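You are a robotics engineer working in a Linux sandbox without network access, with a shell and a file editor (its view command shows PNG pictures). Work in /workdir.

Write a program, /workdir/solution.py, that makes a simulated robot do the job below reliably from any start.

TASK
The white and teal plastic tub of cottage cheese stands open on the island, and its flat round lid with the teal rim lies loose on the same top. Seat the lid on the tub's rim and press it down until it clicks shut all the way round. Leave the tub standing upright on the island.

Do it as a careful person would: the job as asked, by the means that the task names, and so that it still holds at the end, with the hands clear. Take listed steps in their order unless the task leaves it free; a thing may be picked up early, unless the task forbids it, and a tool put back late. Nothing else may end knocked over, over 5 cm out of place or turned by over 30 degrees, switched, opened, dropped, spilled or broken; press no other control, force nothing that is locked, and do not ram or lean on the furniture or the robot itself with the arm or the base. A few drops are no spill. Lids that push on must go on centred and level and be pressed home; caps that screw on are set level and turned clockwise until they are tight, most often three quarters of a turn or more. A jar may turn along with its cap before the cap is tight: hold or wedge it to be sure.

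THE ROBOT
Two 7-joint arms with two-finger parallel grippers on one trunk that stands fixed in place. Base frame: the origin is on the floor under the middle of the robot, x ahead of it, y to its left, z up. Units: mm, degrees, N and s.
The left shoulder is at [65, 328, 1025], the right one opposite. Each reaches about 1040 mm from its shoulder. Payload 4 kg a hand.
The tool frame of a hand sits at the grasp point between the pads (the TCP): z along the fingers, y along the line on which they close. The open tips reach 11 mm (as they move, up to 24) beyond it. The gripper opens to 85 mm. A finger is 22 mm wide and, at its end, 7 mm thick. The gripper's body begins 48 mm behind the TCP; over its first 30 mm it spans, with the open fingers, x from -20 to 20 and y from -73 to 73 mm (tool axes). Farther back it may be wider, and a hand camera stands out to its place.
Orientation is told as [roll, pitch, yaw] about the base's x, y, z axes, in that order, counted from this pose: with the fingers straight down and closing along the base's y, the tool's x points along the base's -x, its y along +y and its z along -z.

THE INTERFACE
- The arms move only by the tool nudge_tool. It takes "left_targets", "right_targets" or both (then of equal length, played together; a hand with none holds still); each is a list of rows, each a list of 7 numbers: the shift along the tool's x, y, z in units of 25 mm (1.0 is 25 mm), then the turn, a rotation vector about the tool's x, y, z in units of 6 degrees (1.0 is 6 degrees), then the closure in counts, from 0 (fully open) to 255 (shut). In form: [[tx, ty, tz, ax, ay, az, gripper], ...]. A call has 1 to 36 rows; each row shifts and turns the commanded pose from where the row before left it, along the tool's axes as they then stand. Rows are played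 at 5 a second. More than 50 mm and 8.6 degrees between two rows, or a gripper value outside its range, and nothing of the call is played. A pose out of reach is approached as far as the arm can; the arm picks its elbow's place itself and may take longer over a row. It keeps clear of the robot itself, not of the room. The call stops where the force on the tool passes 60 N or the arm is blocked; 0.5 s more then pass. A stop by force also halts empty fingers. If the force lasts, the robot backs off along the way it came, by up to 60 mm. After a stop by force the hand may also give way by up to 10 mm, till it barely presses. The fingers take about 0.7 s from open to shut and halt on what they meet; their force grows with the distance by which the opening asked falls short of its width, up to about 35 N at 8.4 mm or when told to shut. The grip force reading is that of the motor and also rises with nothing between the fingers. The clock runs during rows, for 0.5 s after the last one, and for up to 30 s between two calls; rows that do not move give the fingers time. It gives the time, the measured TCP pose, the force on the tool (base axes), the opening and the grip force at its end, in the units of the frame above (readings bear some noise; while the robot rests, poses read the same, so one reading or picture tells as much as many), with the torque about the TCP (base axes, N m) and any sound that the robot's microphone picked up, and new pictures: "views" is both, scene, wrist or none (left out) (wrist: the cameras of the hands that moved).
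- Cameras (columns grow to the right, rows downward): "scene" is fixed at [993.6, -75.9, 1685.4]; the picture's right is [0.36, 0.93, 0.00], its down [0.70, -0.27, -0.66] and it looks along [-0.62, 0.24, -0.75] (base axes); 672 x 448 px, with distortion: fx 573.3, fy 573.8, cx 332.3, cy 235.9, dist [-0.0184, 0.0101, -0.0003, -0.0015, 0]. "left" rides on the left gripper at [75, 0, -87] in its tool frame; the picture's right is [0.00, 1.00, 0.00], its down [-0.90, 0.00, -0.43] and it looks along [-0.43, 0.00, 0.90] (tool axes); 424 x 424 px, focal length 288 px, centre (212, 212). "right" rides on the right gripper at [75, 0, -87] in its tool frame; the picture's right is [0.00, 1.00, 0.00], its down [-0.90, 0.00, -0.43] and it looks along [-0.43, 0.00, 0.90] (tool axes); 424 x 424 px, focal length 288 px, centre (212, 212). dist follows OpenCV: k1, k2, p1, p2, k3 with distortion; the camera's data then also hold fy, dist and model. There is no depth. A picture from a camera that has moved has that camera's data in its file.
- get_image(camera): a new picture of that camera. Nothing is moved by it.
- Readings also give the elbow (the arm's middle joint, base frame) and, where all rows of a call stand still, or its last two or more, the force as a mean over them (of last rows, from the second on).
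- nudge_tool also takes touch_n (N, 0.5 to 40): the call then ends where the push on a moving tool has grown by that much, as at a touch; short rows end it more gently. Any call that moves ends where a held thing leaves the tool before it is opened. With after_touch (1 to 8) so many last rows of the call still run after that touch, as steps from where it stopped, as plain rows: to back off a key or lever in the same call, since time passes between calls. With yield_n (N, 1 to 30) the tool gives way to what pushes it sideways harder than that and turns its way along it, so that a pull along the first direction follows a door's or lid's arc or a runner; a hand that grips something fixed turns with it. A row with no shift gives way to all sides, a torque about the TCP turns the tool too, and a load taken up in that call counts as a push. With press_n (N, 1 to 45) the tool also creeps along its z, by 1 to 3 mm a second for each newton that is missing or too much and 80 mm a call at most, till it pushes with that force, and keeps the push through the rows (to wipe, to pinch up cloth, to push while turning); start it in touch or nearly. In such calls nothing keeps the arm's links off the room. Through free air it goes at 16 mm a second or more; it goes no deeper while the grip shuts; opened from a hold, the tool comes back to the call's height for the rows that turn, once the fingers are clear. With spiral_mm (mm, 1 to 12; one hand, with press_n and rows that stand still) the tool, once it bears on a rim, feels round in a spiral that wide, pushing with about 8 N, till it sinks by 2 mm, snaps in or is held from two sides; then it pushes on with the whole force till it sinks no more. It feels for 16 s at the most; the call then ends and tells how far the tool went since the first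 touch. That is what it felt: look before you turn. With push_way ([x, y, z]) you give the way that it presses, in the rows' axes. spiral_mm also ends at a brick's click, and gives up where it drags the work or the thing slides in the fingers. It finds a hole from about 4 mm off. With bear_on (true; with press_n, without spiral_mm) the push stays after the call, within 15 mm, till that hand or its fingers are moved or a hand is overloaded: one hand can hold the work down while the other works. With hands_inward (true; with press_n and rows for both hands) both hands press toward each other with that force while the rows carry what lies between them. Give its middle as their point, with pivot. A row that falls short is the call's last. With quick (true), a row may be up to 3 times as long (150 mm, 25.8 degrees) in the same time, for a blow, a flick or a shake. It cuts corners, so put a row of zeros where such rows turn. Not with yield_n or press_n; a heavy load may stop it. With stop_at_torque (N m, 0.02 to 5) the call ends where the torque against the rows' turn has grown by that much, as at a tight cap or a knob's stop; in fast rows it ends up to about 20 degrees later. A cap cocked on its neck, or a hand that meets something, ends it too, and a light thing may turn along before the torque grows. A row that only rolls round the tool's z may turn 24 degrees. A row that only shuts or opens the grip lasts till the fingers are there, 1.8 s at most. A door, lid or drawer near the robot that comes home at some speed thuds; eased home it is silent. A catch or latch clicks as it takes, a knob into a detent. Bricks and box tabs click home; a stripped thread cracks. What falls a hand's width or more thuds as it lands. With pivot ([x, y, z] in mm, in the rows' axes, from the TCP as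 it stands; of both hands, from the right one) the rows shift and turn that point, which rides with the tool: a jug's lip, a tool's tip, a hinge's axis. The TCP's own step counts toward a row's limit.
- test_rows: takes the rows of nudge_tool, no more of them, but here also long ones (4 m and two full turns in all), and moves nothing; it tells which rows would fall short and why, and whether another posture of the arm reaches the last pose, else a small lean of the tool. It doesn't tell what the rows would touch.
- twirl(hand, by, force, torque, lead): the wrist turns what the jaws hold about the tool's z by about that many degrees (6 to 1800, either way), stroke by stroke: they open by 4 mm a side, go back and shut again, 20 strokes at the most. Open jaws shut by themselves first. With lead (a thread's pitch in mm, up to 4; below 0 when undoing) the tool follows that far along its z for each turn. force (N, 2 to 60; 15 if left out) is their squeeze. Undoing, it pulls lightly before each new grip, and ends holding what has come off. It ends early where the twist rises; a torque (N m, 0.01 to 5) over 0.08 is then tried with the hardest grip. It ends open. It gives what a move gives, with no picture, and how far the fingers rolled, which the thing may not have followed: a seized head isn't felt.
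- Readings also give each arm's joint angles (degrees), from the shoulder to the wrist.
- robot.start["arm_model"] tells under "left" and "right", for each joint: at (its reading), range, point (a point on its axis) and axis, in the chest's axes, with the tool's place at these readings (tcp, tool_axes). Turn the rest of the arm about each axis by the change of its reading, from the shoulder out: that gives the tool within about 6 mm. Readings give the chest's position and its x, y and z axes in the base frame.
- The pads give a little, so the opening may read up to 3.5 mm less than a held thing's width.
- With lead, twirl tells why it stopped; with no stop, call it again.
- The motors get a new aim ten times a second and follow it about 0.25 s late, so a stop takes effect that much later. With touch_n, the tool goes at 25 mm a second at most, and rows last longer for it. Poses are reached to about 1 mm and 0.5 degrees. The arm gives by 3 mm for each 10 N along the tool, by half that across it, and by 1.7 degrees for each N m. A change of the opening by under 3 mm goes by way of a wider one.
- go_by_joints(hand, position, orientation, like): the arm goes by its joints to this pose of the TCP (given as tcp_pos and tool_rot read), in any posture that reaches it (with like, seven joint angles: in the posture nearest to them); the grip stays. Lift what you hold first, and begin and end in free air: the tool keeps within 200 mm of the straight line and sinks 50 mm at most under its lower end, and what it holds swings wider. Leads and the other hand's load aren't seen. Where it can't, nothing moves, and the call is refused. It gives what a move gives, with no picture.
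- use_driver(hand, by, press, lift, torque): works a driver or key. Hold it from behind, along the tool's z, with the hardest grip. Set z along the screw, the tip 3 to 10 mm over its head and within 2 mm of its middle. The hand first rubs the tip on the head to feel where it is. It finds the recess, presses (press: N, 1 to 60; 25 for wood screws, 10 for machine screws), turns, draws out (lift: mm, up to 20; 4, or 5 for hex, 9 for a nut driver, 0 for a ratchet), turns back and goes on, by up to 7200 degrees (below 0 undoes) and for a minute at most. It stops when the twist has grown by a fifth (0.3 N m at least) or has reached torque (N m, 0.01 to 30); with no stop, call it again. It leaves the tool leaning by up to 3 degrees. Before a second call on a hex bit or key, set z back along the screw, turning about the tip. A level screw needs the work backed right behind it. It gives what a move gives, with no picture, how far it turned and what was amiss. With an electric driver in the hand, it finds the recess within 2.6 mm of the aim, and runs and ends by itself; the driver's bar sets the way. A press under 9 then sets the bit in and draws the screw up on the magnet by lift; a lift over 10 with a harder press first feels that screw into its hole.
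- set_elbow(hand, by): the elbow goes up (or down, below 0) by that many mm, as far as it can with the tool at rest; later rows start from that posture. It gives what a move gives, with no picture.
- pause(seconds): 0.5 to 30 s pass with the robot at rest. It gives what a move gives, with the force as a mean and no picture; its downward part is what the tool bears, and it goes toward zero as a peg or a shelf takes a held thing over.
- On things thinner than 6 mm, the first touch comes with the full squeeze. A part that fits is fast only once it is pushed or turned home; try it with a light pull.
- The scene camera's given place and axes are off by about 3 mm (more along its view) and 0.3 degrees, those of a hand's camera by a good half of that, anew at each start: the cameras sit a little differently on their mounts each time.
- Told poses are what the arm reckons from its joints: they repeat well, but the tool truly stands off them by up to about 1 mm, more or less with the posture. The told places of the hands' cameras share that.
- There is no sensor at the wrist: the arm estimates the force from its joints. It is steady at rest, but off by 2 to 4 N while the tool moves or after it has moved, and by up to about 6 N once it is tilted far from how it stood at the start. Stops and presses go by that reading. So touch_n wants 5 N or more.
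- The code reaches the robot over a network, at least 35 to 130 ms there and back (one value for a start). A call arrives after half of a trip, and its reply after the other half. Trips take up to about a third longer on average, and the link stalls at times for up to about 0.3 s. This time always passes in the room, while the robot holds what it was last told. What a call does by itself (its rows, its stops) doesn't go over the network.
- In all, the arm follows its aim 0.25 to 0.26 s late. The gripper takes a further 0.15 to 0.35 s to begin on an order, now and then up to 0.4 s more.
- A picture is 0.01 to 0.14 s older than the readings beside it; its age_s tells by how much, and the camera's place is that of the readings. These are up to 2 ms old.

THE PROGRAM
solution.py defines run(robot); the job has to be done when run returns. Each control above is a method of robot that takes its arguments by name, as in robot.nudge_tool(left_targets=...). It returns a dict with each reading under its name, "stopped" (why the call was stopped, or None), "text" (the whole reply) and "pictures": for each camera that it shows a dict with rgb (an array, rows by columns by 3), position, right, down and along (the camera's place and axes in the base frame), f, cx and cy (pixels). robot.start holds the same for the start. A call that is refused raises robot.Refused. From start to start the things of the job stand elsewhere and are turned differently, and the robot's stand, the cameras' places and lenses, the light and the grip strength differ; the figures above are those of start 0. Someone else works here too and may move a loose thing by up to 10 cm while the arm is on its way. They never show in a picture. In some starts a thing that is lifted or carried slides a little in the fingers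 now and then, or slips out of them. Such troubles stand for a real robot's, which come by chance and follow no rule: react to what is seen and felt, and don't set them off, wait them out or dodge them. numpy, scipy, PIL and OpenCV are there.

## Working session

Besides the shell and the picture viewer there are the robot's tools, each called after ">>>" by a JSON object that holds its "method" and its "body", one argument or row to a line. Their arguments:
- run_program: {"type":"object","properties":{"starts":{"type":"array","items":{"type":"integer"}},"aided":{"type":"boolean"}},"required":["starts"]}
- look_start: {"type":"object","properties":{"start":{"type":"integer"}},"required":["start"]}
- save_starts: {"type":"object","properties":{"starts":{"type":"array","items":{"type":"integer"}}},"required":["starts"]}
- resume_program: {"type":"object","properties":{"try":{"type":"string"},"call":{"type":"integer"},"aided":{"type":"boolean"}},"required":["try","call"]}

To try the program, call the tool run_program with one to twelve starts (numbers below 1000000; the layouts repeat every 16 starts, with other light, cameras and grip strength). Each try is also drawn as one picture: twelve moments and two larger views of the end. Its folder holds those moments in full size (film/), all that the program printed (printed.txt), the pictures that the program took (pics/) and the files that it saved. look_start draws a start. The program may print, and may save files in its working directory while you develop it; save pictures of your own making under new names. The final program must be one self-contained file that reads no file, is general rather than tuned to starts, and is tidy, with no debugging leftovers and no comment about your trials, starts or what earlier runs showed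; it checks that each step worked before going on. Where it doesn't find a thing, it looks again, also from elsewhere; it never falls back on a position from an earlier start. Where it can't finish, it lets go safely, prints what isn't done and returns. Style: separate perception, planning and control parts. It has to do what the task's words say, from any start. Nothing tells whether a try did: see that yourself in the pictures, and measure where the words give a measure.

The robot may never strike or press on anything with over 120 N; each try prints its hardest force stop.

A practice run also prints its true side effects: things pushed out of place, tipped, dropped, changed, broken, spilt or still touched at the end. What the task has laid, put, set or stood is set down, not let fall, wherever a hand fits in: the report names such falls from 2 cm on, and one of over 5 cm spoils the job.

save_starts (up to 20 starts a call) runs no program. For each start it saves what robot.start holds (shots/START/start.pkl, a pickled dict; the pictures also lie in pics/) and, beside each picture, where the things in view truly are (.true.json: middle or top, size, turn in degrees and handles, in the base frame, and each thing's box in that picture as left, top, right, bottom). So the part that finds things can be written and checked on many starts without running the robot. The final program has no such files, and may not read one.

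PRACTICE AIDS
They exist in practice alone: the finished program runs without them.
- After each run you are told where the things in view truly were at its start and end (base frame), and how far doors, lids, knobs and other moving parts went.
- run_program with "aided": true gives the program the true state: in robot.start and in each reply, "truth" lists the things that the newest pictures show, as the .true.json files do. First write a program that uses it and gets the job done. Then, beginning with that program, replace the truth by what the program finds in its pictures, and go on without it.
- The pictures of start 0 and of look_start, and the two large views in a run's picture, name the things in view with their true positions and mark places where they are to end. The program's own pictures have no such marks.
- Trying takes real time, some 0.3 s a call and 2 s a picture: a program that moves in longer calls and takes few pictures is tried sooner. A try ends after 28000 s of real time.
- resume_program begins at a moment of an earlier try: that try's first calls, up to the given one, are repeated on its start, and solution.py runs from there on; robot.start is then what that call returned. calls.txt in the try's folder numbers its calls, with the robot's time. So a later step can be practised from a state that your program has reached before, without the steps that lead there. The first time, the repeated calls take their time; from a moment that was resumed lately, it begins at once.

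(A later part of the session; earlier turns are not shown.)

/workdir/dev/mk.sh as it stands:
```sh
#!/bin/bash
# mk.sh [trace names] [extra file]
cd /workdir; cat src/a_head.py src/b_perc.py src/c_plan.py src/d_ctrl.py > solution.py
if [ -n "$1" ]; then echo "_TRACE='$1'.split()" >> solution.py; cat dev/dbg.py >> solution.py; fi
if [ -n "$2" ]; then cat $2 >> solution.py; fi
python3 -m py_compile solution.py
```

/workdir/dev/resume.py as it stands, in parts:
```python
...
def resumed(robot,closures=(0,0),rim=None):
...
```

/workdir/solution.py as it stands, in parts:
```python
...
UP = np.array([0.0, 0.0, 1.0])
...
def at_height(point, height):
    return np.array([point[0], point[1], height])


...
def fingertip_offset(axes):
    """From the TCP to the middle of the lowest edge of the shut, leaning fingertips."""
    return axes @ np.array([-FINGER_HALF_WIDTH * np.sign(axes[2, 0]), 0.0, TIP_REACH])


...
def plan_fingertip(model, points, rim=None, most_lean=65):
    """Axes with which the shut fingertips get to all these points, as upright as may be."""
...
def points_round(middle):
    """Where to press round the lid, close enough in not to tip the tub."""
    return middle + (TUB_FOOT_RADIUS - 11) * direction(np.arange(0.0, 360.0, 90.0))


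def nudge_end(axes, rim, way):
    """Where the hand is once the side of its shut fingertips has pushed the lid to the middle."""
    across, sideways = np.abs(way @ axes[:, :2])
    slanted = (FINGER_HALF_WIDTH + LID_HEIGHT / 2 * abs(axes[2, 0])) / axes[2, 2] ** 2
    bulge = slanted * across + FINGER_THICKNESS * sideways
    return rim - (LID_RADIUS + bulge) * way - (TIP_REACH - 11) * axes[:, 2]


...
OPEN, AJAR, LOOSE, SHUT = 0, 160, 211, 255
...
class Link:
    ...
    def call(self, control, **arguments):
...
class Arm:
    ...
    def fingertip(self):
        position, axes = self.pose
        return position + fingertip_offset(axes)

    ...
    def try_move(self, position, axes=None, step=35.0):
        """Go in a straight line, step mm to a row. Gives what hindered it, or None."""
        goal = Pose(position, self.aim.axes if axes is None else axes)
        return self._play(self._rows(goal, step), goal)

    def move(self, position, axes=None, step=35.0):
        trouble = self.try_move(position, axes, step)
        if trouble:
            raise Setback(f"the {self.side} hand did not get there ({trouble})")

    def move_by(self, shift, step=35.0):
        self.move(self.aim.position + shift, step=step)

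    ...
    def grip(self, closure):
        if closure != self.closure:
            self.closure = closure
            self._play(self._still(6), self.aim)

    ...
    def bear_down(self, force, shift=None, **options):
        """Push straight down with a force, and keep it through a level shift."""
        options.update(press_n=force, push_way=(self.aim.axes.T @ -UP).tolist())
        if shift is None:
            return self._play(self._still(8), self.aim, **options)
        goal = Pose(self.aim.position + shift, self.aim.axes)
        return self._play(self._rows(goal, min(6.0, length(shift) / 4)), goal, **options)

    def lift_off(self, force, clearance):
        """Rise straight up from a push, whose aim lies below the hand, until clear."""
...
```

```bash
cd /workdir && grep -l -i "snap" runs/*/printed.txt | wc -l; grep -h -i -o "heard [a-z ,;]*" runs/*/printed.txt | sort | uniq -c | sort -rn | head -20; echo; for f in $(grep -l -i "snap" runs/*/printed.txt); do n=$(grep -c -i snap $f); l=$(grep -E "lid\[|1022|1023" $f | tail -1 | cut -c1-170); echo "$f snaps=$n :: $l"; done | grep -v "1022\]" | head -60
```

```text
108
     99 heard snap 
     16 heard thud 
      5 HEARD snap 
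      2 heard thud, thud 

runs/008_start0/printed.txt snaps=1 :: ## up | t=64.0 Ltcp_pos=[709.3,245.8,1078.1] Ltool_rot=[-0.3,-24.0,-10.0] Lwrist_force=[0.9,-0.7,0.0] Lft_torque=[0.07,0.04,-0.18] Lfinger_gap=0.0 Lgrip_force=28.0 stops 
runs/016_start0/printed.txt snaps=1 :: ['snap'] tub[709, 247, 969]t0 lid[708, 247, 1023]t0
runs/023_start0/printed.txt snaps=1 :: ['t: 124.3', 'left_tcp_pos: [710.2, 247.4, 1085.5]', 'left_wrist_force: [0.6, 0.0, -0.2]', 'heard: snap'] [{'name': 'lid', 'centre': [708.0, 247.0, 1023.0], 'size': [98.0
runs/025_start0/printed.txt snaps=1 :: 165.2 nudge l {'press_n': 16} [712.9, 250.7, 1053.1] [-3.1, 0.1, 15.7]  ([709.0, 247.0, 1022.0], 0, [1017.0, 1027.0]) ([709.0, 247.0], 0) 
runs/027_start8/printed.txt snaps=1 :: !! 325.6 press_round the fingertips did not meet the lid on the tub tub[701, -67, 969]t0 lid[701, -67, 1023]t0
runs/029_start0/printed.txt snaps=2 :: 146.6 nudge l {'press_n': 40} [712.2, 250.2, 1054.1] [-7.7, -1.5, 41.0]  ([708.0, 247.0, 1023.0], 0, [1019.0, 1028.0]) ([709.0, 247.0], 0) 
runs/045_start0/printed.txt snaps=1 :: 226 nudge_to_middle None tub[709, 247, 969]t0 lid[709, 247, 1023]t0
runs/045_start1/printed.txt snaps=1 :: 198 nudge_to_middle None tub[498, 258, 969]t0 lid[498, 257, 1023]t0
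runs/045_start11/printed.txt snaps=1 :: 341 nudge_to_middle None tub[586, 101, 969]t0 lid[586, 101, 1023]t0
runs/045_start2/printed.txt snaps=1 :: 222 nudge_to_middle None tub[478, 175, 969]t0 lid[478, 175, 1023]t0
runs/045_start3/printed.txt snaps=1 :: 199 nudge_to_middle None tub[545, 59, 969]t0 lid[545, 59, 1023]t0
runs/045_start4/printed.txt snaps=1 :: 130 nudge_to_middle None tub[774, 223, 969]t0 lid[775, 223, 1023]t0
runs/045_start5/printed.txt snaps=1 :: 260 nudge_to_middle None tub[640, 142, 969]t0 lid[640, 148, 1026]t6
runs/045_start7/printed.txt snaps=1 :: 185 nudge_to_middle None tub[737, 262, 969]t0 lid[736, 261, 1023]t0
runs/045_start8/printed.txt snaps=1 :: 338 nudge_to_middle None tub[701, -67, 969]t0 lid[701, -67, 1023]t0
runs/045_start9/printed.txt snaps=1 :: 168 pick_up None tub[778, -21, 969]t0 lid[665, -112, 1082]t1
runs/046_start0/printed.txt snaps=1 :: 113 nudge_to_middle None tub[709, 247, 969]t0 lid[709, 248, 1023]t0
runs/046_start11/printed.txt snaps=1 :: 131 nudge_to_middle None tub[594, 103, 969]t0 lid[593, 104, 1023]t0
runs/046_start2/printed.txt snaps=1 :: 127 nudge_to_middle None tub[479, 175, 969]t0 lid[479, 175, 1023]t0
runs/046_start3/printed.txt snaps=1 :: 111 nudge_to_middle None tub[545, 59, 969]t0 lid[545, 58, 1023]t0
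runs/046_start5/printed.txt snaps=1 :: 132 nudge_to_middle None tub[636, 131, 969]t0 lid[636, 131, 1023]t0
runs/056_start645385/printed.txt snaps=2 :: [{'name': 'dairy tub', 'centre': [778.0, -21.0, 969.0], 'size': [90.0, 90.0, 109.0], 'yaw': 123.0, 'tilt': 0, 'foot_top_z': [914.0, 1023.0]}, {'name': 'lid', 'centre': [7
runs/058_start645385/printed.txt snaps=1 :: off 139.0 [778.0, -21.0, 1022.0] 0 [1017.0, 1027.0] [778.0, -21.0, 969.0] [1.5, 0.5, -2.3] [ 776.2  -18.7 1053.6] True
runs/059_start645385/printed.txt snaps=1 :: off 137.8 [778.0, -21.0, 1022.0] 0 [1017.0, 1027.0] [778.0, -21.0, 969.0] [0.4, -1.5, -1.6] [ 776.   -18.9 1056.6] True
runs/060_start645385/printed.txt snaps=1 :: off 139.7 [778.0, -21.0, 1023.0] 0 [1019.0, 1028.0] [778.0, -21.0, 969.0] [-0.3, -0.6, -0.4] [ 776.1  -18.9 1054.9] True
runs/070_start0/printed.txt snaps=1 :: 114 put_back None tub[709, 247, 969]t0 lid[628, -136, 919]t0
runs/070_start1/printed.txt snaps=1 ::    INJECT drop tub[498, 258, 969]t0 lid[695, -89, 919]t180
runs/070_start10/printed.txt snaps=1 :: 112 put_back None tub[452, 398, 969]t0 lid[636, -144, 919]t0
runs/070_start11/printed.txt snaps=1 ::    INJECT drop tub[594, 104, 969]t0 lid[594, 104, 1023]t0
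runs/070_start2/printed.txt snaps=1 :: 181 put_back None tub[479, 175, 969]t0 lid[632, -132, 919]t0
runs/070_start3/printed.txt snaps=1 ::    INJECT drop tub[545, 59, 969]t0 lid[654, -119, 919]t180
runs/070_start4/printed.txt snaps=1 ::    INJECT drop tub[774, 223, 969]t0 lid[675, -159, 919]t180
runs/070_start6/printed.txt snaps=1 :: 93 put_back None tub[544, 95, 969]t0 lid[641, -208, 919]t0
runs/070_start7/printed.txt snaps=1 :: 
runs/070_start8/printed.txt snaps=1 :: 163 put_back None tub[701, -67, 969]t0 lid[456, -233, 919]t0
runs/070_start9/printed.txt snaps=1 :: 
runs/078_start258686/printed.txt snaps=2 :: {'name': 'lid', 'centre': [804.0, 259.0, 1022.0], 'size': [98.0, 98.0, 10.0], 'yaw': -52.0, 'tilt': 0, 'foot_top_z': [1017.0, 1027.0]}
```

```bash
cd /workdir && grep -n -i -E "right home|one push|goes right" dev/*.py dev/src_24of24/* src/* | head; ls runs | awk -F_ '{print $1}' | uniq -c | tr '\n' ' '
```

```text
dev/solution_24of24.py:1196:        """Press on the lid with a force that only grows, so that it goes right home."""
dev/solution_v2.py:1215:        """Press on the lid with a force that only grows, so that it goes right home."""
dev/solution_v3.py:1216:        """Press on the lid with a force that only grows, so that it goes right home."""
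dev/solution_v4.py:1216:        """Press on the lid in one push from just above it, so that it goes right home."""
dev/solution_v5.py:1221:        """Press on the lid in one push from just above it, so that it goes right home."""
dev/solution_v6.py:1224:        """Press on the lid in one push from just above it, so that it goes right home."""
dev/src_24of24/d_ctrl.py:548:        """Press on the lid with a force that only grows, so that it goes right home."""
src/d_ctrl.py:556:        """Press on the lid in one push from just above it, so that it goes right home."""
      1 002       1 003       1 004       1 005       1 006       1 007       1 008       1 009       1 010       2 011      12 012       1 013       2 014       1 015       1 016       1 017       1 018       1 019       1 020       1 021       1 022       1 023       1 024       1 025       1 026       4 027       1 028       1 029       1 030       6 031       1 032       8 033      12 034      12 035       1 036       1 037       1 038       1 039       1 040       1 041      12 042       1 043       1 044      12 045       6 046       1 047      12 048      12 049      12 050      12 051      12 052      12 053      12 054       1 055       1 056       1 057       1 058       1 059       1 060      12 061      12 062       1 063       1 064       1 065       1 066       8 067      10 068       3 069      12 070      12 071      12 072       1 073      12 074      12 075      12 076      12 077       1 078       1 079       1 080 
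```

```bash
cd /workdir && for r in 016_start0 023_start0 025_start0 029_start0 055_start645385 056_start645385 057_start645385 058_start645385 059_start645385 060_start645385; do echo "=== $r"; tail -22 runs/$r/printed.txt | cut -c1-230; done
```

```text
=== 016_start0
off ahead 2.9 side 0.0 r 33.93 tub[709, 247, 969]t0 lid[710, 250, 1026]t4
[[ 1.  -0.1  0.3]
 [-0.1 -1.  -0. ]
 [ 0.3 -0.  -1. ]]
above tub[709, 247, 969]t0 lid[710, 250, 1026]t4 [0.9, -1.2, -1.1] [ 715.5  251.  1068.5] []
True
touch tub[709, 247, 969]t0 lid[710, 250, 1026]t4 [0.3, -0.8, -1.0] [ 715.4  251.4 1057.2] []
bear tub[709, 247, 969]t0 lid[711, 250, 1026]t4 [-0.6, -0.9, 4.0] [ 715.4  251.4 1056.8] []
drag tub[708, 247, 969]t0 lid[710, 250, 1026]t4 [1.2, 0.3, 4.1] [ 715.   251.3 1056.9] []
drag tub[708, 247, 969]t0 lid[709, 249, 1026]t4 [1.3, 1.1, 4.6] [ 714.   250.8 1056.5] []
drag tub[708, 247, 969]t0 lid[708, 247, 1023]t0 [-1.0, -0.3, 2.2] [ 712.7  249.1 1054.8] []
drag tub[708, 247, 969]t0 lid[708, 247, 1023]t0 [2.0, 0.1, 3.1] [ 711.6  249.1 1054.6] []
off ahead -0.4 side -0.4 r 33.72 tub[708, 247, 969]t0 lid[708, 247, 1023]t0
['snap'] tub[709, 247, 969]t0 lid[708, 247, 1023]t0
=== 023_start0
['t: 124.3', 'left_tcp_pos: [710.2, 247.4, 1085.5]', 'left_wrist_force: [0.6, 0.0, -0.2]', 'heard: snap'] [{'name': 'lid', 'centre': [708.0, 247.0, 1023.0], 'size': [98.0, 98.0, 10.0], 'yaw': -50.0, 'tilt': 0, 'foot_top_z': [1019.
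None
=== 025_start0
138.9 nudge l {'press_n': 3} [712.7, 250.6, 1054.4] [-0.1, -1.0, 2.9]  ([708.0, 247.0, 1023.0], 0, [1019.0, 1028.0]) ([708.0, 247.0], 0) 
141.1 nudge l {'press_n': 4} [712.7, 250.5, 1054.4] [0.4, -0.4, 4.8]  ([708.0, 247.0, 1023.0], 0, [1019.0, 1028.0]) ([708.0, 247.0], 0) 
143.3 nudge l {'press_n': 5} [712.6, 250.5, 1054.4] [0.6, -0.2, 4.5]  ([708.0, 247.0, 1023.0], 0, [1019.0, 1028.0]) ([708.0, 247.0], 0) 
145.5 nudge l {'press_n': 6} [712.6, 250.4, 1054.3] [0.6, 0.2, 5.6]  ([708.0, 247.0, 1023.0], 0, [1019.0, 1028.0]) ([708.0, 247.0], 0) 
147.7 nudge l {'press_n': 7} [712.6, 250.3, 1054.3] [0.4, -1.3, 6.5]  ([708.0, 247.0, 1023.0], 0, [1019.0, 1028.0]) ([708.0, 247.0], 0) 
149.9 nudge l {'press_n': 8} [712.7, 250.3, 1054.2] [0.2, -0.7, 7.9]  ([708.0, 247.0, 1023.0], 0, [1018.0, 1028.0]) ([708.0, 247.0], 0) 
152.1 nudge l {'press_n': 9} [712.8, 250.2, 1054.1] [-0.9, -0.3, 9.3]  ([709.0, 247.0, 1023.0], 0, [1018.0, 1028.0]) ([708.0, 247.0], 0) 
154.2 nudge l {'press_n': 10} [712.8, 250.3, 1054.1] [0.6, -2.4, 10.4]  ([709.0, 247.0, 1023.0], 0, [1018.0, 1028.0]) ([708.0, 247.0], 0) 
156.4 nudge l {'press_n': 11} [712.7, 250.3, 1054.1] [1.0, -1.2, 11.0]  ([709.0, 247.0, 1023.0], 0, [1018.0, 1028.0]) ([708.0, 247.0], 0) 
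158.6 nudge l {'press_n': 12} [713.2, 250.0, 1054.0] [-1.6, -1.0, 12.7]  ([709.0, 247.0, 1023.0], 0, [1018.0, 1028.0]) ([708.0, 247.0], 0) 
160.8 nudge l {'press_n': 13} [713.2, 250.2, 1053.9] [0.3, -0.6, 13.0]  ([709.0, 247.0, 1023.0], 0, [1018.0, 1028.0]) ([708.0, 247.0], 0) 
163.0 nudge l {'press_n': 14} [712.8, 250.7, 1053.1] [-0.7, -0.3, 13.3] HEARD snap ([708.0, 247.0, 1022.0], 0, [1017.0, 1027.0]) ([708.0, 247.0], 0) 
165.2 nudge l {'press_n': 16} [712.9, 250.7, 1053.1] [-3.1, 0.1, 15.7]  ([709.0, 247.0, 1022.0], 0, [1017.0, 1027.0]) ([709.0, 247.0], 0) 
=== 029_start0
138.9 nudge l {'press_n': 5} [712.7, 250.6, 1054.4] [0.2, -0.9, 4.3]  ([708.0, 247.0, 1023.0], 0, [1019.0, 1028.0]) ([708.0, 247.0], 0) 
   heard snap 139.9 {}
139.9 nudge l {} [712.3, 250.3, 1061.6] [1.6, -0.1, 0.3] HEARD snap ([708.0, 247.0, 1023.0], 0, [1019.0, 1028.0]) ([708.0, 247.0], 0) 
139.9 get_i l {} [712.3, 250.3, 1061.6] [1.6, -0.1, 0.3]  ([708.0, 247.0, 1023.0], 0, [1019.0, 1028.0]) ([708.0, 247.0], 0) 
142.2 nudge l {'press_n': 5} [712.6, 250.2, 1054.6] [0.2, -0.5, 4.8]  ([708.0, 247.0, 1023.0], 0, [1019.0, 1028.0]) ([708.0, 247.0], 0) 
144.4 nudge l {'press_n': 20} [712.4, 250.2, 1054.3] [-2.8, -0.2, 20.0]  ([708.0, 247.0, 1023.0], 0, [1019.0, 1028.0]) ([709.0, 247.0], 0) 
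146.6 nudge l {'press_n': 40} [712.2, 250.2, 1054.1] [-7.7, -1.5, 41.0]  ([708.0, 247.0, 1023.0], 0, [1019.0, 1028.0]) ([709.0, 247.0], 0) 
=== 055_start645385
left_tool_rot: [-0.1, 37.0, 153.6]
left_wrist_force: [-6.5, 2.4, 23.5]
left_mean force: [-4.31, 2.19, 17.35]
left_ft_torque: [-0.17, 0.26, 0.07]
left_finger_gap: 0.0
left_grip_force: 28.6
left_joint angles: [18.0, 45.7, -20.0, 50.1, 19.8, 49.5, -9.1]
left_elbow: [347.0, 242.8, 1320.1]
right_tcp_pos: [589.6, -184.3, 1107.7]
right_tool_rot: [90.0, -0.1, -44.5]
right_wrist_force: [0.5, -0.6, -0.7]
right_mean force: [0.23, -0.72, -0.88]
right_ft_torque: [0.25, -0.21, 0.27]
right_finger_gap: 14.9
right_grip_force: 0.0
right_joint angles: [-16.7, 28.2, -4.0, 128.5, 61.5, -76.5, 70.6]
right_elbow: [248.1, -391.8, 1395.9]
left joints allow a turn about the tool's z of: [200.0, -190.0]
chest position: [-0.5, 0.2, 1024.7]
chest axes: [[1.0, 0.0, 0.0008], [0.0, 1.0, -0.0001], [-0.0008, 0.0001, 1.0]]
[{'name': 'dairy tub', 'centre': [778.0, -21.0, 969.0], 'size': [90.0, 90.0, 109.0], 'yaw': 123.0, 'tilt': 0, 'foot_top_z': [914.0, 1023.0]}, {'name': 'lid', 'centre': [778.0, -21.0, 1023.0], 'size': [98.0, 98.0, 10.0], 'yaw': -67
[{'name': 'dairy tub', 'centre': [778.0, -21.0, 969.0], 'size': [90.0, 90.0, 109.0], 'yaw': 123.0, 'tilt': 0, 'foot_top_z': [914.0, 1023.0]}, {'name': 'lid', 'centre': [778.0, -21.0, 1023.0], 'size': [98.0, 98.0, 10.0], 'yaw': -67
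=== 056_start645385
left_tcp_pos: [772.1, -17.0, 1053.9]
left_tool_rot: [-0.1, 35.3, 153.5]
left_wrist_force: [-1.6, 0.1, 3.0]
left_ft_torque: [-0.18, 0.2, 0.09]
left_finger_gap: 0.0
left_grip_force: 28.7
left_joint angles: [18.4, 46.9, -20.3, 46.6, 19.5, 53.4, -8.3]
left_elbow: [352.0, 239.1, 1313.9]
right_tcp_pos: [590.1, -184.6, 1107.5]
right_tool_rot: [89.9, -0.1, -44.5]
right_wrist_force: [0.0, -0.6, -1.2]
right_ft_torque: [0.26, -0.27, 0.17]
right_finger_gap: 14.9
right_grip_force: 0.1
right_joint angles: [-16.8, 28.2, -4.0, 128.5, 61.5, -76.5, 70.6]
right_elbow: [247.9, -392.2, 1396.1]
left joints allow a turn about the tool's z of: [200.0, -190.0]
chest position: [-0.1, -0.1, 1024.8]
chest axes: [[1.0, 0.0, 0.0001], [0.0, 1.0, 0.0], [-0.0001, 0.0, 1.0]]
heard: snap
[{'name': 'dairy tub', 'centre': [778.0, -21.0, 969.0], 'size': [90.0, 90.0, 109.0], 'yaw': 123.0, 'tilt': 0, 'foot_top_z': [914.0, 1023.0]}, {'name': 'lid', 'centre': [777.0, -21.0, 1023.0], 'size': [98.0, 98.0, 10.0], 'yaw': -67
[{'name': 'dairy tub', 'centre': [778.0, -21.0, 969.0], 'size': [90.0, 90.0, 109.0], 'yaw': 123.0, 'tilt': 0, 'foot_top_z': [914.0, 1023.0]}, {'name': 'lid', 'centre': [777.0, -21.0, 1023.0], 'size': [98.0, 98.0, 10.0], 'yaw': -67
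=== 057_start645385
left_tool_rot: [0.0, 31.3, 153.5]
left_wrist_force: [1.6, -0.8, -1.1]
left_mean force: [1.33, -0.7, -1.46]
left_ft_torque: [-0.08, 0.45, 0.23]
left_finger_gap: 85.3
left_grip_force: 0.1
left_joint angles: [21.4, 44.7, -17.3, 28.5, 14.6, 76.5, -3.5]
left_elbow: [336.0, 227.8, 1325.1]
right_tcp_pos: [590.4, -184.4, 1107.2]
right_tool_rot: [89.9, -0.1, -44.5]
right_wrist_force: [-0.3, -1.7, -1.6]
right_mean force: [-0.39, -1.53, -1.98]
right_ft_torque: [0.52, -0.34, 0.27]
right_finger_gap: 14.9
right_grip_force: 0.0
right_joint angles: [-16.8, 28.2, -4.0, 128.5, 61.5, -76.5, 70.6]
right_elbow: [248.1, -391.8, 1395.9]
left joints allow a turn about the tool's z of: [180.0, -180.0]
chest position: [-0.0, -0.1, 1024.8]
chest axes: [[1.0, 0.0, 0.0], [0.0, 1.0, 0.0], [0.0, 0.0, 1.0]]
[{'name': 'dairy tub', 'centre': [778.0, -21.0, 969.0], 'size': [90.0, 90.0, 109.0], 'yaw': 123.0, 'tilt': 0, 'foot_top_z': [914.0, 1023.0]}, {'name': 'lid', 'centre': [778.0, -21.0, 1023.0], 'size': [98.0, 98.0, 10.0], 'yaw': -67
[{'name': 'dairy tub', 'centre': [778.0, -21.0, 969.0], 'size': [90.0, 90.0, 109.0], 'yaw': 123.0, 'tilt': 0, 'foot_top_z': [914.0, 1023.0]}, {'name': 'lid', 'centre': [778.0, -21.0, 1023.0], 'size': [98.0, 98.0, 10.0], 'yaw': -67
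=== 058_start645385
[ 776.5  -19.  1037. ]
[ 776.7  -19.3 1031.1] [0.1, -0.2, 0.4] False
   heard snap 137.1 {'press_n': 24.0}
None
press 137.1 [778.0, -21.0, 1022.0] 0 [1017.0, 1027.0] [778.0, -21.0, 969.0] [-5.0, 3.0, 22.4] [ 777.2  -19.6 1026.1] True
off 139.0 [778.0, -21.0, 1022.0] 0 [1017.0, 1027.0] [778.0, -21.0, 969.0] [1.5, 0.5, -2.3] [ 776.2  -18.7 1053.6] True
=== 059_start645385
[ 776.5  -19.  1037. ]
[ 776.5  -19.  1037. ] [1.1, -1.1, -0.7] False
   heard snap 135.9 {'press_n': 24.0}
None
press 135.9 [778.0, -21.0, 1022.0] 0 [1017.0, 1027.0] [778.0, -21.0, 969.0] [-4.7, 2.0, 20.8] [ 777.5  -19.6 1026.1] True
off 137.8 [778.0, -21.0, 1022.0] 0 [1017.0, 1027.0] [778.0, -21.0, 969.0] [0.4, -1.5, -1.6] [ 776.   -18.9 1056.6] True
=== 060_start645385
[ 776.5  -19.  1037. ]
   heard snap 135.7 {}
[ 776.5  -19.4 1027.6] [-1.2, 0.6, 6.1] True
None
press 137.9 [778.0, -21.0, 1023.0] 0 [1019.0, 1028.0] [778.0, -21.0, 969.0] [-6.6, 2.1, 23.3] [ 776.8  -19.5 1027.2] True
off 139.7 [778.0, -21.0, 1023.0] 0 [1019.0, 1028.0] [778.0, -21.0, 969.0] [-0.3, -0.6, -0.4] [ 776.1  -18.9 1054.9] True
```

```bash
cd /workdir && for r in 056 057 058 059 060; do echo "=== $r"; d=$(ls -d runs/${r}_*); awk '/dev only/{f=1} f' $d/solution.py | tail -32 | cut -c1-220 | grep -v "^_MODEL"; done 2>&1 | tail -150; sed -n 1190,1212p dev/solution_v3.py >/dev/null; grep -n -A12 "def press_at" dev/solution_v3.py
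```

```text
=== 056
=== 057
=== 058
        if name=='lid_on_tub': o=r-self.rim
        if name=='press_at': o=(round(self.watcher.fingertip[2],1),self.watcher._reading('wrist_force'))
        if name=='drag' and r: o=round(r,1)
        if name in('locate_tub','bring_to_tub'): o=self.rim
        if name=='hook_on': o=self.other(self.watcher)._reading('joint angles').round()
        print(f"{self.link.readings['t']:.0f}",name,o,_truth(self));return r
    setattr(Job,name,g)
for _n in _TRACE: _wrap(_n)

def resumed(robot,closures=(0,0),rim=None):
    job=Job.__new__(Job)
    robot.start.setdefault("arm_model",_MODEL)
    robot.start.setdefault("chest position",[0,-0.3,1025.])
    job.link=Link(robot)
    if "left_tcp_pos" not in robot.start or "right_tcp_pos" not in robot.start: job.link.call("pause",seconds=0.5)
    job.arms=[Arm(job.link,s) for s in("right","left")]
    for a,c in zip(job.arms,closures): a.closure=c
    job.hand_views=[];job.start_height=1160;job.overhead={a:a.pose.axes[2,2]<-0.3 for a in job.arms}
    job.table=914.;job.table_felt=True;job.rim=None if rim is None else np.array(rim,float);job.picked_at=None;job.hold_retried=False;job.watcher=job.arms[1];job.survey=[]
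    return job
def run(robot):
    job=resumed(robot,(LOOSE,SHUT),[778,-21,1023.]);arm=job.arms[1]
    def rep(tag):
        r=robot.get_image(camera='right');q=[q for q in r['truth'] if q['name']=='lid'][0];t=[q for q in r['truth'] if q['name']=='dairy tub'][0]
        print(tag,job.link.readings['t'],q['centre'],q['tilt'],q['foot_top_z'],t['centre'],job.link.readings['left_wrist_force'],arm.fingertip.round(2),job.link.clicked)
    print(arm.fingertip)
    if DOWN: arm.try_move(arm.aim.position-DOWN*UP,step=2.5)
    print(arm.fingertip,job.link.readings['left_wrist_force'],job.link.clicked)
    print(arm.bear_down(PRESS_FORCE));rep('press')
    arm.lift_off(PRESS_FORCE,30.);rep('off')
DOWN=6
=== 059
        if name=='lid_on_tub': o=r-self.rim
        if name=='press_at': o=(round(self.watcher.fingertip[2],1),self.watcher._reading('wrist_force'))
        if name=='drag' and r: o=round(r,1)
        if name in('locate_tub','bring_to_tub'): o=self.rim
        if name=='hook_on': o=self.other(self.watcher)._reading('joint angles').round()
        print(f"{self.link.readings['t']:.0f}",name,o,_truth(self));return r
    setattr(Job,name,g)
for _n in _TRACE: _wrap(_n)

def resumed(robot,closures=(0,0),rim=None):
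    job=Job.__new__(Job)
    robot.start.setdefault("arm_model",_MODEL)
    robot.start.setdefault("chest position",[0,-0.3,1025.])
    job.link=Link(robot)
    if "left_tcp_pos" not in robot.start or "right_tcp_pos" not in robot.start: job.link.call("pause",seconds=0.5)
    job.arms=[Arm(job.link,s) for s in("right","left")]
    for a,c in zip(job.arms,closures): a.closure=c
    job.hand_views=[];job.start_height=1160;job.overhead={a:a.pose.axes[2,2]<-0.3 for a in job.arms}
    job.table=914.;job.table_felt=True;job.rim=None if rim is None else np.array(rim,float);job.picked_at=None;job.hold_retried=False;job.watcher=job.arms[1];job.survey=[]
    return job
def run(robot):
    job=resumed(robot,(LOOSE,SHUT),[778,-21,1023.]);arm=job.arms[1]
    def rep(tag):
        r=robot.get_image(camera='right');q=[q for q in r['truth'] if q['name']=='lid'][0];t=[q for q in r['truth'] if q['name']=='dairy tub'][0]
        print(tag,job.link.readings['t'],q['centre'],q['tilt'],q['foot_top_z'],t['centre'],job.link.readings['left_wrist_force'],arm.fingertip.round(2),job.link.clicked)
    print(arm.fingertip)
    if DOWN: arm.try_move(arm.aim.position-DOWN*UP,step=2.5)
    print(arm.fingertip,job.link.readings['left_wrist_force'],job.link.clicked)
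    print(arm.bear_down(PRESS_FORCE));rep('press')
    arm.lift_off(PRESS_FORCE,30.);rep('off')
DOWN=0
=== 060
        if name=='lid_on_tub': o=r-self.rim
        if name=='press_at': o=(round(self.watcher.fingertip[2],1),self.watcher._reading('wrist_force'))
        if name=='drag' and r: o=round(r,1)
        if name in('locate_tub','bring_to_tub'): o=self.rim
        if name=='hook_on': o=self.other(self.watcher)._reading('joint angles').round()
        print(f"{self.link.readings['t']:.0f}",name,o,_truth(self));return r
    setattr(Job,name,g)
for _n in _TRACE: _wrap(_n)

def resumed(robot,closures=(0,0),rim=None):
    job=Job.__new__(Job)
    robot.start.setdefault("arm_model",_MODEL)
    robot.start.setdefault("chest position",[0,-0.3,1025.])
    job.link=Link(robot)
    if "left_tcp_pos" not in robot.start or "right_tcp_pos" not in robot.start: job.link.call("pause",seconds=0.5)
    job.arms=[Arm(job.link,s) for s in("right","left")]
    for a,c in zip(job.arms,closures): a.closure=c
    job.hand_views=[];job.start_height=1160;job.overhead={a:a.pose.axes[2,2]<-0.3 for a in job.arms}
    job.table=914.;job.table_felt=True;job.rim=None if rim is None else np.array(rim,float);job.picked_at=None;job.hold_retried=False;job.watcher=job.arms[1];job.survey=[]
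    return job
def run(robot):
    job=resumed(robot,(LOOSE,SHUT),[778,-21,1023.]);arm=job.arms[1]
    def rep(tag):
        r=robot.get_image(camera='right');q=[q for q in r['truth'] if q['name']=='lid'][0];t=[q for q in r['truth'] if q['name']=='dairy tub'][0]
        print(tag,job.link.readings['t'],q['centre'],q['tilt'],q['foot_top_z'],t['centre'],job.link.readings['left_wrist_force'],arm.fingertip.round(2),job.link.clicked)
    print(arm.fingertip)
    if DOWN: arm.try_move(arm.aim.position-DOWN*UP,step=2.5)
    print(arm.fingertip,job.link.readings['left_wrist_force'],job.link.clicked)
    print(arm.bear_down(PRESS_FORCE));rep('press')
    arm.lift_off(PRESS_FORCE,30.);rep('off')
DOWN=17
1215:    def press_at(self, point):
1216-        """Press on the lid with a force that only grows, so that it goes right home."""
1217-        arm = self.watcher
1218-        arm.move(point - fingertip_offset(arm.aim.axes) + 10 * UP, step=15.0)
1219-        arm.try_move(arm.aim.position - 12.5 * UP, step=2.5)
1220-        arm.bear_down(PRESS_FORCE)
1221-        if abs(arm.fingertip[2] - point[2]) > 9:
1222-            raise Setback("the fingertips did not meet the lid on the tub")
1223-
1224-    def nudge_to_middle(self, shift):
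1225-        """Push a lid that lies off the middle by its edge, which rises as it comes in."""
1226-        arm, way = self.watcher, shift / length(shift)
1227-        end = nudge_end(arm.aim.axes, self.rim, way)
```

```bash
cd /workdir && cat > dev/x30.py <<'EOF'
def run(robot):
    job=resumed(robot,(LOOSE,OPEN),[803.,258.5,1023.]);arm=job.arms[1]
    def rep(tag):
        r=robot.get_image(camera='left');T={q['name']:q for q in r['truth']}
        q=T.get('lid');t=T.get('dairy tub')
        print(tag,job.link.readings['t'],q and (q['centre'],q['tilt'],q['foot_top_z']),t and (t['centre'],t['tilt']),job.link.readings['left_wrist_force'],arm.fingertip.round(2),job.link.clicked)
    top=np.array([802.5,258.,1027.8])
    axes=plan_fingertip(arm.model,[top+UP*50,*points_round(top)])
    arm.grip(SHUT)
    arm.move(top-fingertip_offset(axes)+25*UP,axes,step=20.)
    if WAIT: job.link.call('pause',seconds=WAIT)
    arm.move(top-fingertip_offset(axes)+GAP*UP,step=10.)
    print('start',arm.fingertip,job.link.readings['left_wrist_force'])
    if DOWN: arm.try_move(arm.aim.position-DOWN*UP,step=STEP);print('moved',arm.fingertip,job.link.readings['left_wrist_force'],job.link.clicked)
    arm.bear_down(FORCE);print('pressed',arm.fingertip.round(2),job.link.readings['left_wrist_force'],job.link.readings.get('left_mean force'))
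    arm.lift_off(FORCE,30.);rep('off')
    if TOPPLE:
        way=np.array([0,-1.,0])
        end=nudge_end(arm.aim.axes,job.rim,way)
        arm.move(at_height(end-20*way,arm.aim.position[2]));arm.move(end-20*way-25*UP)
        arm.move_by(14*way,step=3);rep('under')
        for k in range(4):
            arm.move_by(9*UP+4*way,step=2);rep('pry')
EOF
cat > dev/ex.sh <<'EOF'
#!/bin/bash
cd /workdir; (cat dev/resume.py dev/x30.py; echo "GAP=8;FORCE=24;DOWN=0;STEP=2.5;WAIT=0;TOPPLE=0"; echo "$1") > /tmp/x.py; dev/mk.sh " " /tmp/x.py
EOF
chmod +x dev/ex.sh; dev/ex.sh "FORCE=16"; tail -3 solution.py
```

```text
            arm.move_by(9*UP+4*way,step=2);rep('pry')
GAP=8;FORCE=24;DOWN=0;STEP=2.5;WAIT=0;TOPPLE=0
FORCE=16
```

>>> {"method": "resume_program", "body": {
  "try": "077_start258686",
  "call": 100,
  "aided": true
}}

```text
start 258686: the program ran to its end; ended at 177 s after 6 calls; force stops 0; side effects: none; picture: runs/081_start258686/film.png
truly, at the start (base frame, mm): dairy tub middle [804.0, 260.0, 969.0], turned -49.0 degrees; lid middle [643.0, -64.0, 919.0], turned -45.0 degrees
truly, at the end (base frame, mm): dairy tub middle [804.0, 259.0, 969.0], turned -49.0 degrees; lid middle [804.0, 260.0, 1023.0], turned -52.0 degrees; large paddle board middle [972.0, 662.0, 922.0], turned -99.0 degrees
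start [ 802.7  257.2 1036.1] [-2.1, 0.3, 0.0]
   heard snap 175.0 {'press_n': 16}
pressed [ 803.1  256.8 1028. ] [-3.9, 0.7, 14.4] [-3.1, 0.42, 9.52]
off 176.7 ([804.0, 260.0, 1023.0], 0, [1019.0, 1028.0]) ([804.0, 259.0, 969.0], 0) [1.1, 1.4, -1.3] [ 802.4  257.  1059.2] True
```

```bash
cd /workdir && dev/ex.sh "FORCE=16;TOPPLE=1"
```

```text
(no output)
```

>>> {"method": "resume_program", "body": {
  "try": "077_start258686",
  "call": 100,
  "aided": true
}}

```text
start 258686: the program ran to its end; ended at 187 s after 18 calls; force stops 0; side effects: yoghurt tub/cap is still touched; picture: runs/082_start258686/film.png
truly, at the start (base frame, mm): dairy tub middle [804.0, 260.0, 969.0], turned -49.0 degrees; lid middle [643.0, -64.0, 919.0], turned -45.0 degrees
truly, at the end (base frame, mm): dairy tub middle [805.0, 250.0, 971.0], turned -47.0 degrees; lid middle [806.0, 245.0, 1026.0], turned -50.0 degrees; large paddle board middle [972.0, 662.0, 922.0], turned -99.0 degrees
start [ 802.7  257.2 1036.1] [-2.1, 0.3, 0.0]
   heard snap 175.0 {'press_n': 16}
pressed [ 803.1  256.8 1028. ] [-3.9, 0.7, 14.4] [-3.1, 0.42, 9.52]
off 176.7 ([804.0, 260.0, 1023.0], 0, [1019.0, 1028.0]) ([804.0, 259.0, 969.0], 0) [1.1, 1.4, -1.3] [ 802.4  257.  1059.2] True
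under 180.6 ([805.0, 255.0, 1023.0], 0, [1019.0, 1028.0]) ([805.0, 255.0, 969.0], 0) [-0.4, 2.6, 2.4] [797.6 321.7 984.5] True
pry 182.2 ([805.0, 255.0, 1023.0], 0, [1019.0, 1028.0]) ([805.0, 254.0, 969.0], 0) [-0.5, 1.0, 0.7] [797.2 317.5 992.7] True
pry 183.8 ([806.0, 253.0, 1024.0], 1, [1018.0, 1030.0]) ([805.0, 253.0, 969.0], 1) [-0.9, 2.4, -0.2] [ 797.7  314.4 1001.7] True
pry 185.4 ([805.0, 248.0, 1025.0], 3, [1016.0, 1034.0]) ([805.0, 251.0, 970.0], 3) [-1.8, 2.5, -0.6] [ 796.7  310.  1010.8] True
pry 187.1 ([806.0, 245.0, 1026.0], 5, [1015.0, 1036.0]) ([805.0, 250.0, 971.0], 5) [-2.0, 3.6, 0.0] [ 797.   306.1 1019.6] True
```

```bash
cd /workdir && dev/ex.sh "FORCE=20"
```

```text
(no output)
```

>>> {"method": "resume_program", "body": {
  "try": "077_start258686",
  "call": 100,
  "aided": true
}}

```text
start 258686: the program ran to its end; ended at 177 s after 6 calls; force stops 0; side effects: none; picture: runs/083_start258686/film.png
truly, at the start (base frame, mm): dairy tub middle [804.0, 260.0, 969.0], turned -49.0 degrees; lid middle [643.0, -64.0, 919.0], turned -45.0 degrees
truly, at the end (base frame, mm): dairy tub middle [804.0, 259.0, 969.0], turned -49.0 degrees; lid middle [804.0, 259.0, 1022.0], turned -52.0 degrees; large paddle board middle [972.0, 662.0, 922.0], turned -99.0 degrees
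start [ 802.4  257.3 1036.7] [-1.3, 2.3, 1.5]
   heard snap 174.7 {'press_n': 20}
pressed [ 802.8  256.7 1026.7] [-4.6, 0.9, 17.4] [-3.49, 0.32, 11.52]
off 176.6 ([804.0, 259.0, 1022.0], 0, [1017.0, 1027.0]) ([804.0, 259.0, 969.0], 0) [-0.9, 2.0, -0.7] [ 802.1  257.4 1059.4] True
```

```bash
cd /workdir && dev/ex.sh "FORCE=24"
```

```text
(no output)
```

>>> {"method": "resume_program", "body": {
  "try": "077_start258686",
  "call": 100,
  "aided": true
}}

```text
start 258686: the program ran to its end; ended at 177 s after 6 calls; force stops 0; side effects: none; picture: runs/084_start258686/film.png
truly, at the start (base frame, mm): dairy tub middle [804.0, 260.0, 969.0], turned -49.0 degrees; lid middle [643.0, -64.0, 919.0], turned -45.0 degrees
truly, at the end (base frame, mm): dairy tub middle [804.0, 259.0, 969.0], turned -49.0 degrees; lid middle [804.0, 260.0, 1023.0], turned -52.0 degrees; large paddle board middle [972.0, 662.0, 922.0], turned -99.0 degrees
start [ 802.7  257.2 1036.1] [-2.1, 0.3, 0.0]
   heard snap 175.0 {'press_n': 24}
pressed [ 803.2  256.8 1027.8] [-5.3, 1.1, 21.6] [-4.04, 0.67, 13.59]
off 176.8 ([804.0, 260.0, 1023.0], 0, [1019.0, 1028.0]) ([804.0, 259.0, 969.0], 0) [1.8, 1.2, -1.6] [ 802.3  257.1 1060. ] True
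```

```bash
cd /workdir && dev/ex.sh "FORCE=34"
```

```text
(no output)
```

>>> {"method": "resume_program", "body": {
  "try": "077_start258686",
  "call": 100,
  "aided": true
}}

```text
start 258686: the program ran to its end; ended at 177 s after 6 calls; force stops 0; side effects: none; picture: runs/085_start258686/film.png
truly, at the start (base frame, mm): dairy tub middle [804.0, 260.0, 969.0], turned -49.0 degrees; lid middle [643.0, -64.0, 919.0], turned -45.0 degrees
truly, at the end (base frame, mm): dairy tub middle [804.0, 259.0, 969.0], turned -49.0 degrees; lid middle [804.0, 260.0, 1023.0], turned -52.0 degrees; large paddle board middle [972.0, 662.0, 922.0], turned -99.0 degrees
start [ 802.7  257.2 1036.1] [-2.1, 0.3, 0.0]
   heard snap 175.0 {'press_n': 34}
pressed [ 803.3  256.8 1027.7] [-7.2, 1.9, 29.0] [-4.89, 0.97, 16.41]
off 177.0 ([804.0, 260.0, 1023.0], 0, [1019.0, 1028.0]) ([804.0, 259.0, 969.0], 0) [1.2, 2.0, -1.4] [ 802.6  257.2 1061.5] True
```

```bash
cd /workdir && dev/ex.sh "FORCE=24;GAP=3;DOWN=7;STEP=0.4"
```

```text
(no output)
```

>>> {"method": "resume_program", "body": {
  "try": "077_start258686",
  "call": 100,
  "aided": true
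}}

```text
start 258686: the program ran to its end; ended at 182 s after 7 calls; force stops 0; side effects: none; picture: runs/086_start258686/film.png
truly, at the start (base frame, mm): dairy tub middle [804.0, 260.0, 969.0], turned -49.0 degrees; lid middle [643.0, -64.0, 919.0], turned -45.0 degrees
truly, at the end (base frame, mm): dairy tub middle [804.0, 259.0, 969.0], turned -49.0 degrees; lid middle [804.0, 259.0, 1022.0], turned -52.0 degrees; large paddle board middle [972.0, 662.0, 922.0], turned -99.0 degrees
start [ 802.9  257.2 1032.1] [-0.6, -0.1, 1.4]
moved [ 803.   257.3 1028.2] [-0.1, 0.8, 4.7] False
   heard snap 179.4 {'press_n': 24}
pressed [ 803.2  256.7 1026.4] [-4.9, 1.5, 23.3] [-3.83, 1.36, 18.33]
off 181.9 ([804.0, 259.0, 1022.0], 0, [1017.0, 1027.0]) ([804.0, 259.0, 969.0], 0) [-0.7, 0.9, 0.0] [ 802.4  257.2 1058.7] True
```

```bash
cd /workdir && dev/ex.sh "FORCE=24;GAP=8;DOWN=30;STEP=10"
```

```text
(no output)
```

>>> {"method": "resume_program", "body": {
  "try": "077_start258686",
  "call": 100,
  "aided": true
}}

```text
start 258686: the program ran to its end; ended at 178 s after 7 calls; force stops 0; side effects: none; picture: runs/087_start258686/film.png
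truly, at the start (base frame, mm): dairy tub middle [804.0, 260.0, 969.0], turned -49.0 degrees; lid middle [643.0, -64.0, 919.0], turned -45.0 degrees
truly, at the end (base frame, mm): dairy tub middle [804.0, 259.0, 969.0], turned -49.0 degrees; lid middle [804.0, 259.0, 1022.0], turned -52.0 degrees; large paddle board middle [972.0, 662.0, 922.0], turned -99.0 degrees
start [ 802.4  257.8 1036.4] [-2.1, 0.3, 0.1]
   heard snap 174.0 {}
moved [ 802.7  256.2 1026.7] [-4.3, 0.0, 18.6] True
pressed [ 802.9  256.2 1026.6] [-7.1, 0.8, 23.8] [-6.56, 0.39, 22.44]
off 177.9 ([804.0, 259.0, 1022.0], 0, [1017.0, 1027.0]) ([804.0, 259.0, 969.0], 0) [-0.1, 1.0, -0.5] [ 802.3  257.3 1055.8] True
```

```bash
cd /workdir && dev/ex.sh "FORCE=24;GAP=15"
```

```text
(no output)
```

>>> {"method": "resume_program", "body": {
  "try": "077_start258686",
  "call": 100,
  "aided": true
}}

```text
start 258686: the program ran to its end; ended at 177 s after 6 calls; force stops 0; side effects: none; picture: runs/088_start258686/film.png
truly, at the start (base frame, mm): dairy tub middle [804.0, 260.0, 969.0], turned -49.0 degrees; lid middle [643.0, -64.0, 919.0], turned -45.0 degrees
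truly, at the end (base frame, mm): dairy tub middle [804.0, 259.0, 969.0], turned -49.0 degrees; lid middle [804.0, 259.0, 1022.0], turned -52.0 degrees; large paddle board middle [972.0, 662.0, 922.0], turned -99.0 degrees
start [ 802.5  257.2 1043.9] [-1.3, 1.1, 1.2]
   heard snap 174.8 {'press_n': 24}
pressed [ 802.6  256.4 1026.7] [-6.9, 0.9, 20.0] [-3.75, 0.3, 10.68]
off 176.6 ([804.0, 259.0, 1022.0], 0, [1017.0, 1027.0]) ([804.0, 259.0, 969.0], 0) [-0.1, 1.8, -1.4] [ 802.2  257.6 1060.7] True
```

```bash
cd /workdir && dev/ex.sh "FORCE=24;GAP=8;DOWN=30;STEP=4"
```

```text
(no output)
```

>>> {"method": "resume_program", "body": {
  "try": "077_start258686",
  "call": 100,
  "aided": true
}}

```text
start 258686: the program ran to its end; ended at 179 s after 7 calls; force stops 0; side effects: none; picture: runs/089_start258686/film.png
truly, at the start (base frame, mm): dairy tub middle [804.0, 260.0, 969.0], turned -49.0 degrees; lid middle [643.0, -64.0, 919.0], turned -45.0 degrees
truly, at the end (base frame, mm): dairy tub middle [804.0, 259.0, 969.0], turned -49.0 degrees; lid middle [804.0, 259.0, 1022.0], turned -52.0 degrees; large paddle board middle [972.0, 662.0, 922.0], turned -99.0 degrees
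start [ 802.7  257.2 1036.1] [-2.1, 0.3, 0.0]
   heard snap 175.0 {}
moved [ 803.   256.6 1026.7] [-3.2, 0.6, 17.4] True
pressed [ 803.2  256.6 1026.6] [-4.5, 1.4, 23.4] [-4.98, 1.26, 22.29]
off 178.9 ([804.0, 259.0, 1022.0], 0, [1017.0, 1027.0]) ([804.0, 259.0, 969.0], 0) [-0.1, 0.9, 0.1] [ 802.2  257.8 1055. ] True
```

```bash
cd /workdir && dev/ex.sh "FORCE=24;GAP=8;DOWN=30;STEP=5"
```

```text
(no output)
```

>>> {"method": "resume_program", "body": {
  "try": "077_start258686",
  "call": 100,
  "aided": true
}}

```text
start 258686: the program ran to its end; ended at 179 s after 7 calls; force stops 0; side effects: none; picture: runs/090_start258686/film.png
truly, at the start (base frame, mm): dairy tub middle [804.0, 260.0, 969.0], turned -49.0 degrees; lid middle [643.0, -64.0, 919.0], turned -45.0 degrees
truly, at the end (base frame, mm): dairy tub middle [804.0, 259.0, 969.0], turned -49.0 degrees; lid middle [804.0, 259.0, 1022.0], turned -52.0 degrees; large paddle board middle [972.0, 662.0, 922.0], turned -99.0 degrees
start [ 802.7  257.2 1036.1] [-2.1, 0.3, 0.0]
   heard snap 174.6 {}
moved [ 803.   256.6 1026.7] [-3.1, 0.4, 17.2] True
pressed [ 803.2  256.5 1026.6] [-5.3, 0.9, 23.4] [-5.25, 0.79, 22.2]
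off 178.5 ([804.0, 259.0, 1022.0], 0, [1017.0, 1027.0]) ([804.0, 259.0, 969.0], 0) [-1.9, 0.4, -1.2] [ 802.   257.6 1055.3] True
```

```bash
cd /workdir && dev/ex.sh "FORCE=24;GAP=8;DOWN=30;STEP=3"
```

```text
(no output)
```

>>> {"method": "resume_program", "body": {
  "try": "077_start258686",
  "call": 100,
  "aided": true
}}

```text
start 258686: the program ran to its end; ended at 179 s after 7 calls; force stops 0; side effects: none; picture: runs/091_start258686/film.png
truly, at the start (base frame, mm): dairy tub middle [804.0, 260.0, 969.0], turned -49.0 degrees; lid middle [643.0, -64.0, 919.0], turned -45.0 degrees
truly, at the end (base frame, mm): dairy tub middle [804.0, 259.0, 969.0], turned -49.0 degrees; lid middle [804.0, 259.0, 1022.0], turned -52.0 degrees; large paddle board middle [972.0, 662.0, 922.0], turned -99.0 degrees
start [ 802.7  257.2 1036.1] [-2.1, 0.3, 0.0]
   heard snap 175.4 {}
moved [ 803.1  256.7 1026.7] [-2.8, -0.1, 17.4] True
pressed [ 803.2  256.6 1026.6] [-4.6, 1.7, 24.5] [-4.33, 1.51, 22.31]
off 179.3 ([804.0, 259.0, 1022.0], 0, [1017.0, 1027.0]) ([804.0, 259.0, 969.0], 0) [0.6, 0.4, 0.2] [ 802.3  257.2 1054.3] True
```

```bash
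cd /workdir && dev/ex.sh "FORCE=24;GAP=8;DOWN=30;STEP=2"
```

```text
(no output)
```

>>> {"method": "resume_program", "body": {
  "try": "077_start258686",
  "call": 100,
  "aided": true
}}

```text
start 258686: the program ran to its end; ended at 180 s after 7 calls; force stops 0; side effects: none; picture: runs/092_start258686/film.png
truly, at the start (base frame, mm): dairy tub middle [804.0, 260.0, 969.0], turned -49.0 degrees; lid middle [643.0, -64.0, 919.0], turned -45.0 degrees
truly, at the end (base frame, mm): dairy tub middle [804.0, 259.0, 969.0], turned -49.0 degrees; lid middle [804.0, 259.0, 1022.0], turned -52.0 degrees; large paddle board middle [972.0, 662.0, 922.0], turned -99.0 degrees
start [ 802.7  257.2 1036.1] [-2.1, 0.3, 0.0]
   heard snap 176.4 {}
moved [ 803.2  256.6 1026.7] [-7.1, 2.0, 18.8] True
pressed [ 803.4  256.6 1026.6] [-7.1, 2.4, 23.7] [-7.12, 2.4, 22.65]
off 180.3 ([804.0, 259.0, 1022.0], 0, [1017.0, 1027.0]) ([804.0, 259.0, 969.0], 0) [1.0, 0.8, 0.0] [ 802.5  257.1 1056.5] True
```

```bash
cd /workdir && dev/ex.sh "FORCE=24;GAP=8;DOWN=16;STEP=4"
```

```text
(no output)
```

>>> {"method": "resume_program", "body": {
  "try": "077_start258686",
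  "call": 100,
  "aided": true
}}

```text
start 258686: the program ran to its end; ended at 178 s after 7 calls; force stops 0; side effects: none; picture: runs/093_start258686/film.png
truly, at the start (base frame, mm): dairy tub middle [804.0, 260.0, 969.0], turned -49.0 degrees; lid middle [643.0, -64.0, 919.0], turned -45.0 degrees
truly, at the end (base frame, mm): dairy tub middle [804.0, 259.0, 969.0], turned -49.0 degrees; lid middle [804.0, 259.0, 1022.0], turned -52.0 degrees; large paddle board middle [972.0, 662.0, 922.0], turned -99.0 degrees
start [ 802.4  257.3 1036.7] [-1.3, 2.3, 1.5]
moved [ 802.9  257.  1028. ] [-2.4, -0.2, 8.3] False
   heard snap 176.0 {'press_n': 24}
pressed [ 802.8  256.6 1026.4] [-5.1, 1.1, 22.5] [-4.75, 0.96, 18.64]
off 177.8 ([804.0, 259.0, 1022.0], 0, [1017.0, 1027.0]) ([804.0, 259.0, 969.0], 0) [0.5, 0.8, -0.8] [ 802.3  257.2 1056.6] True
```

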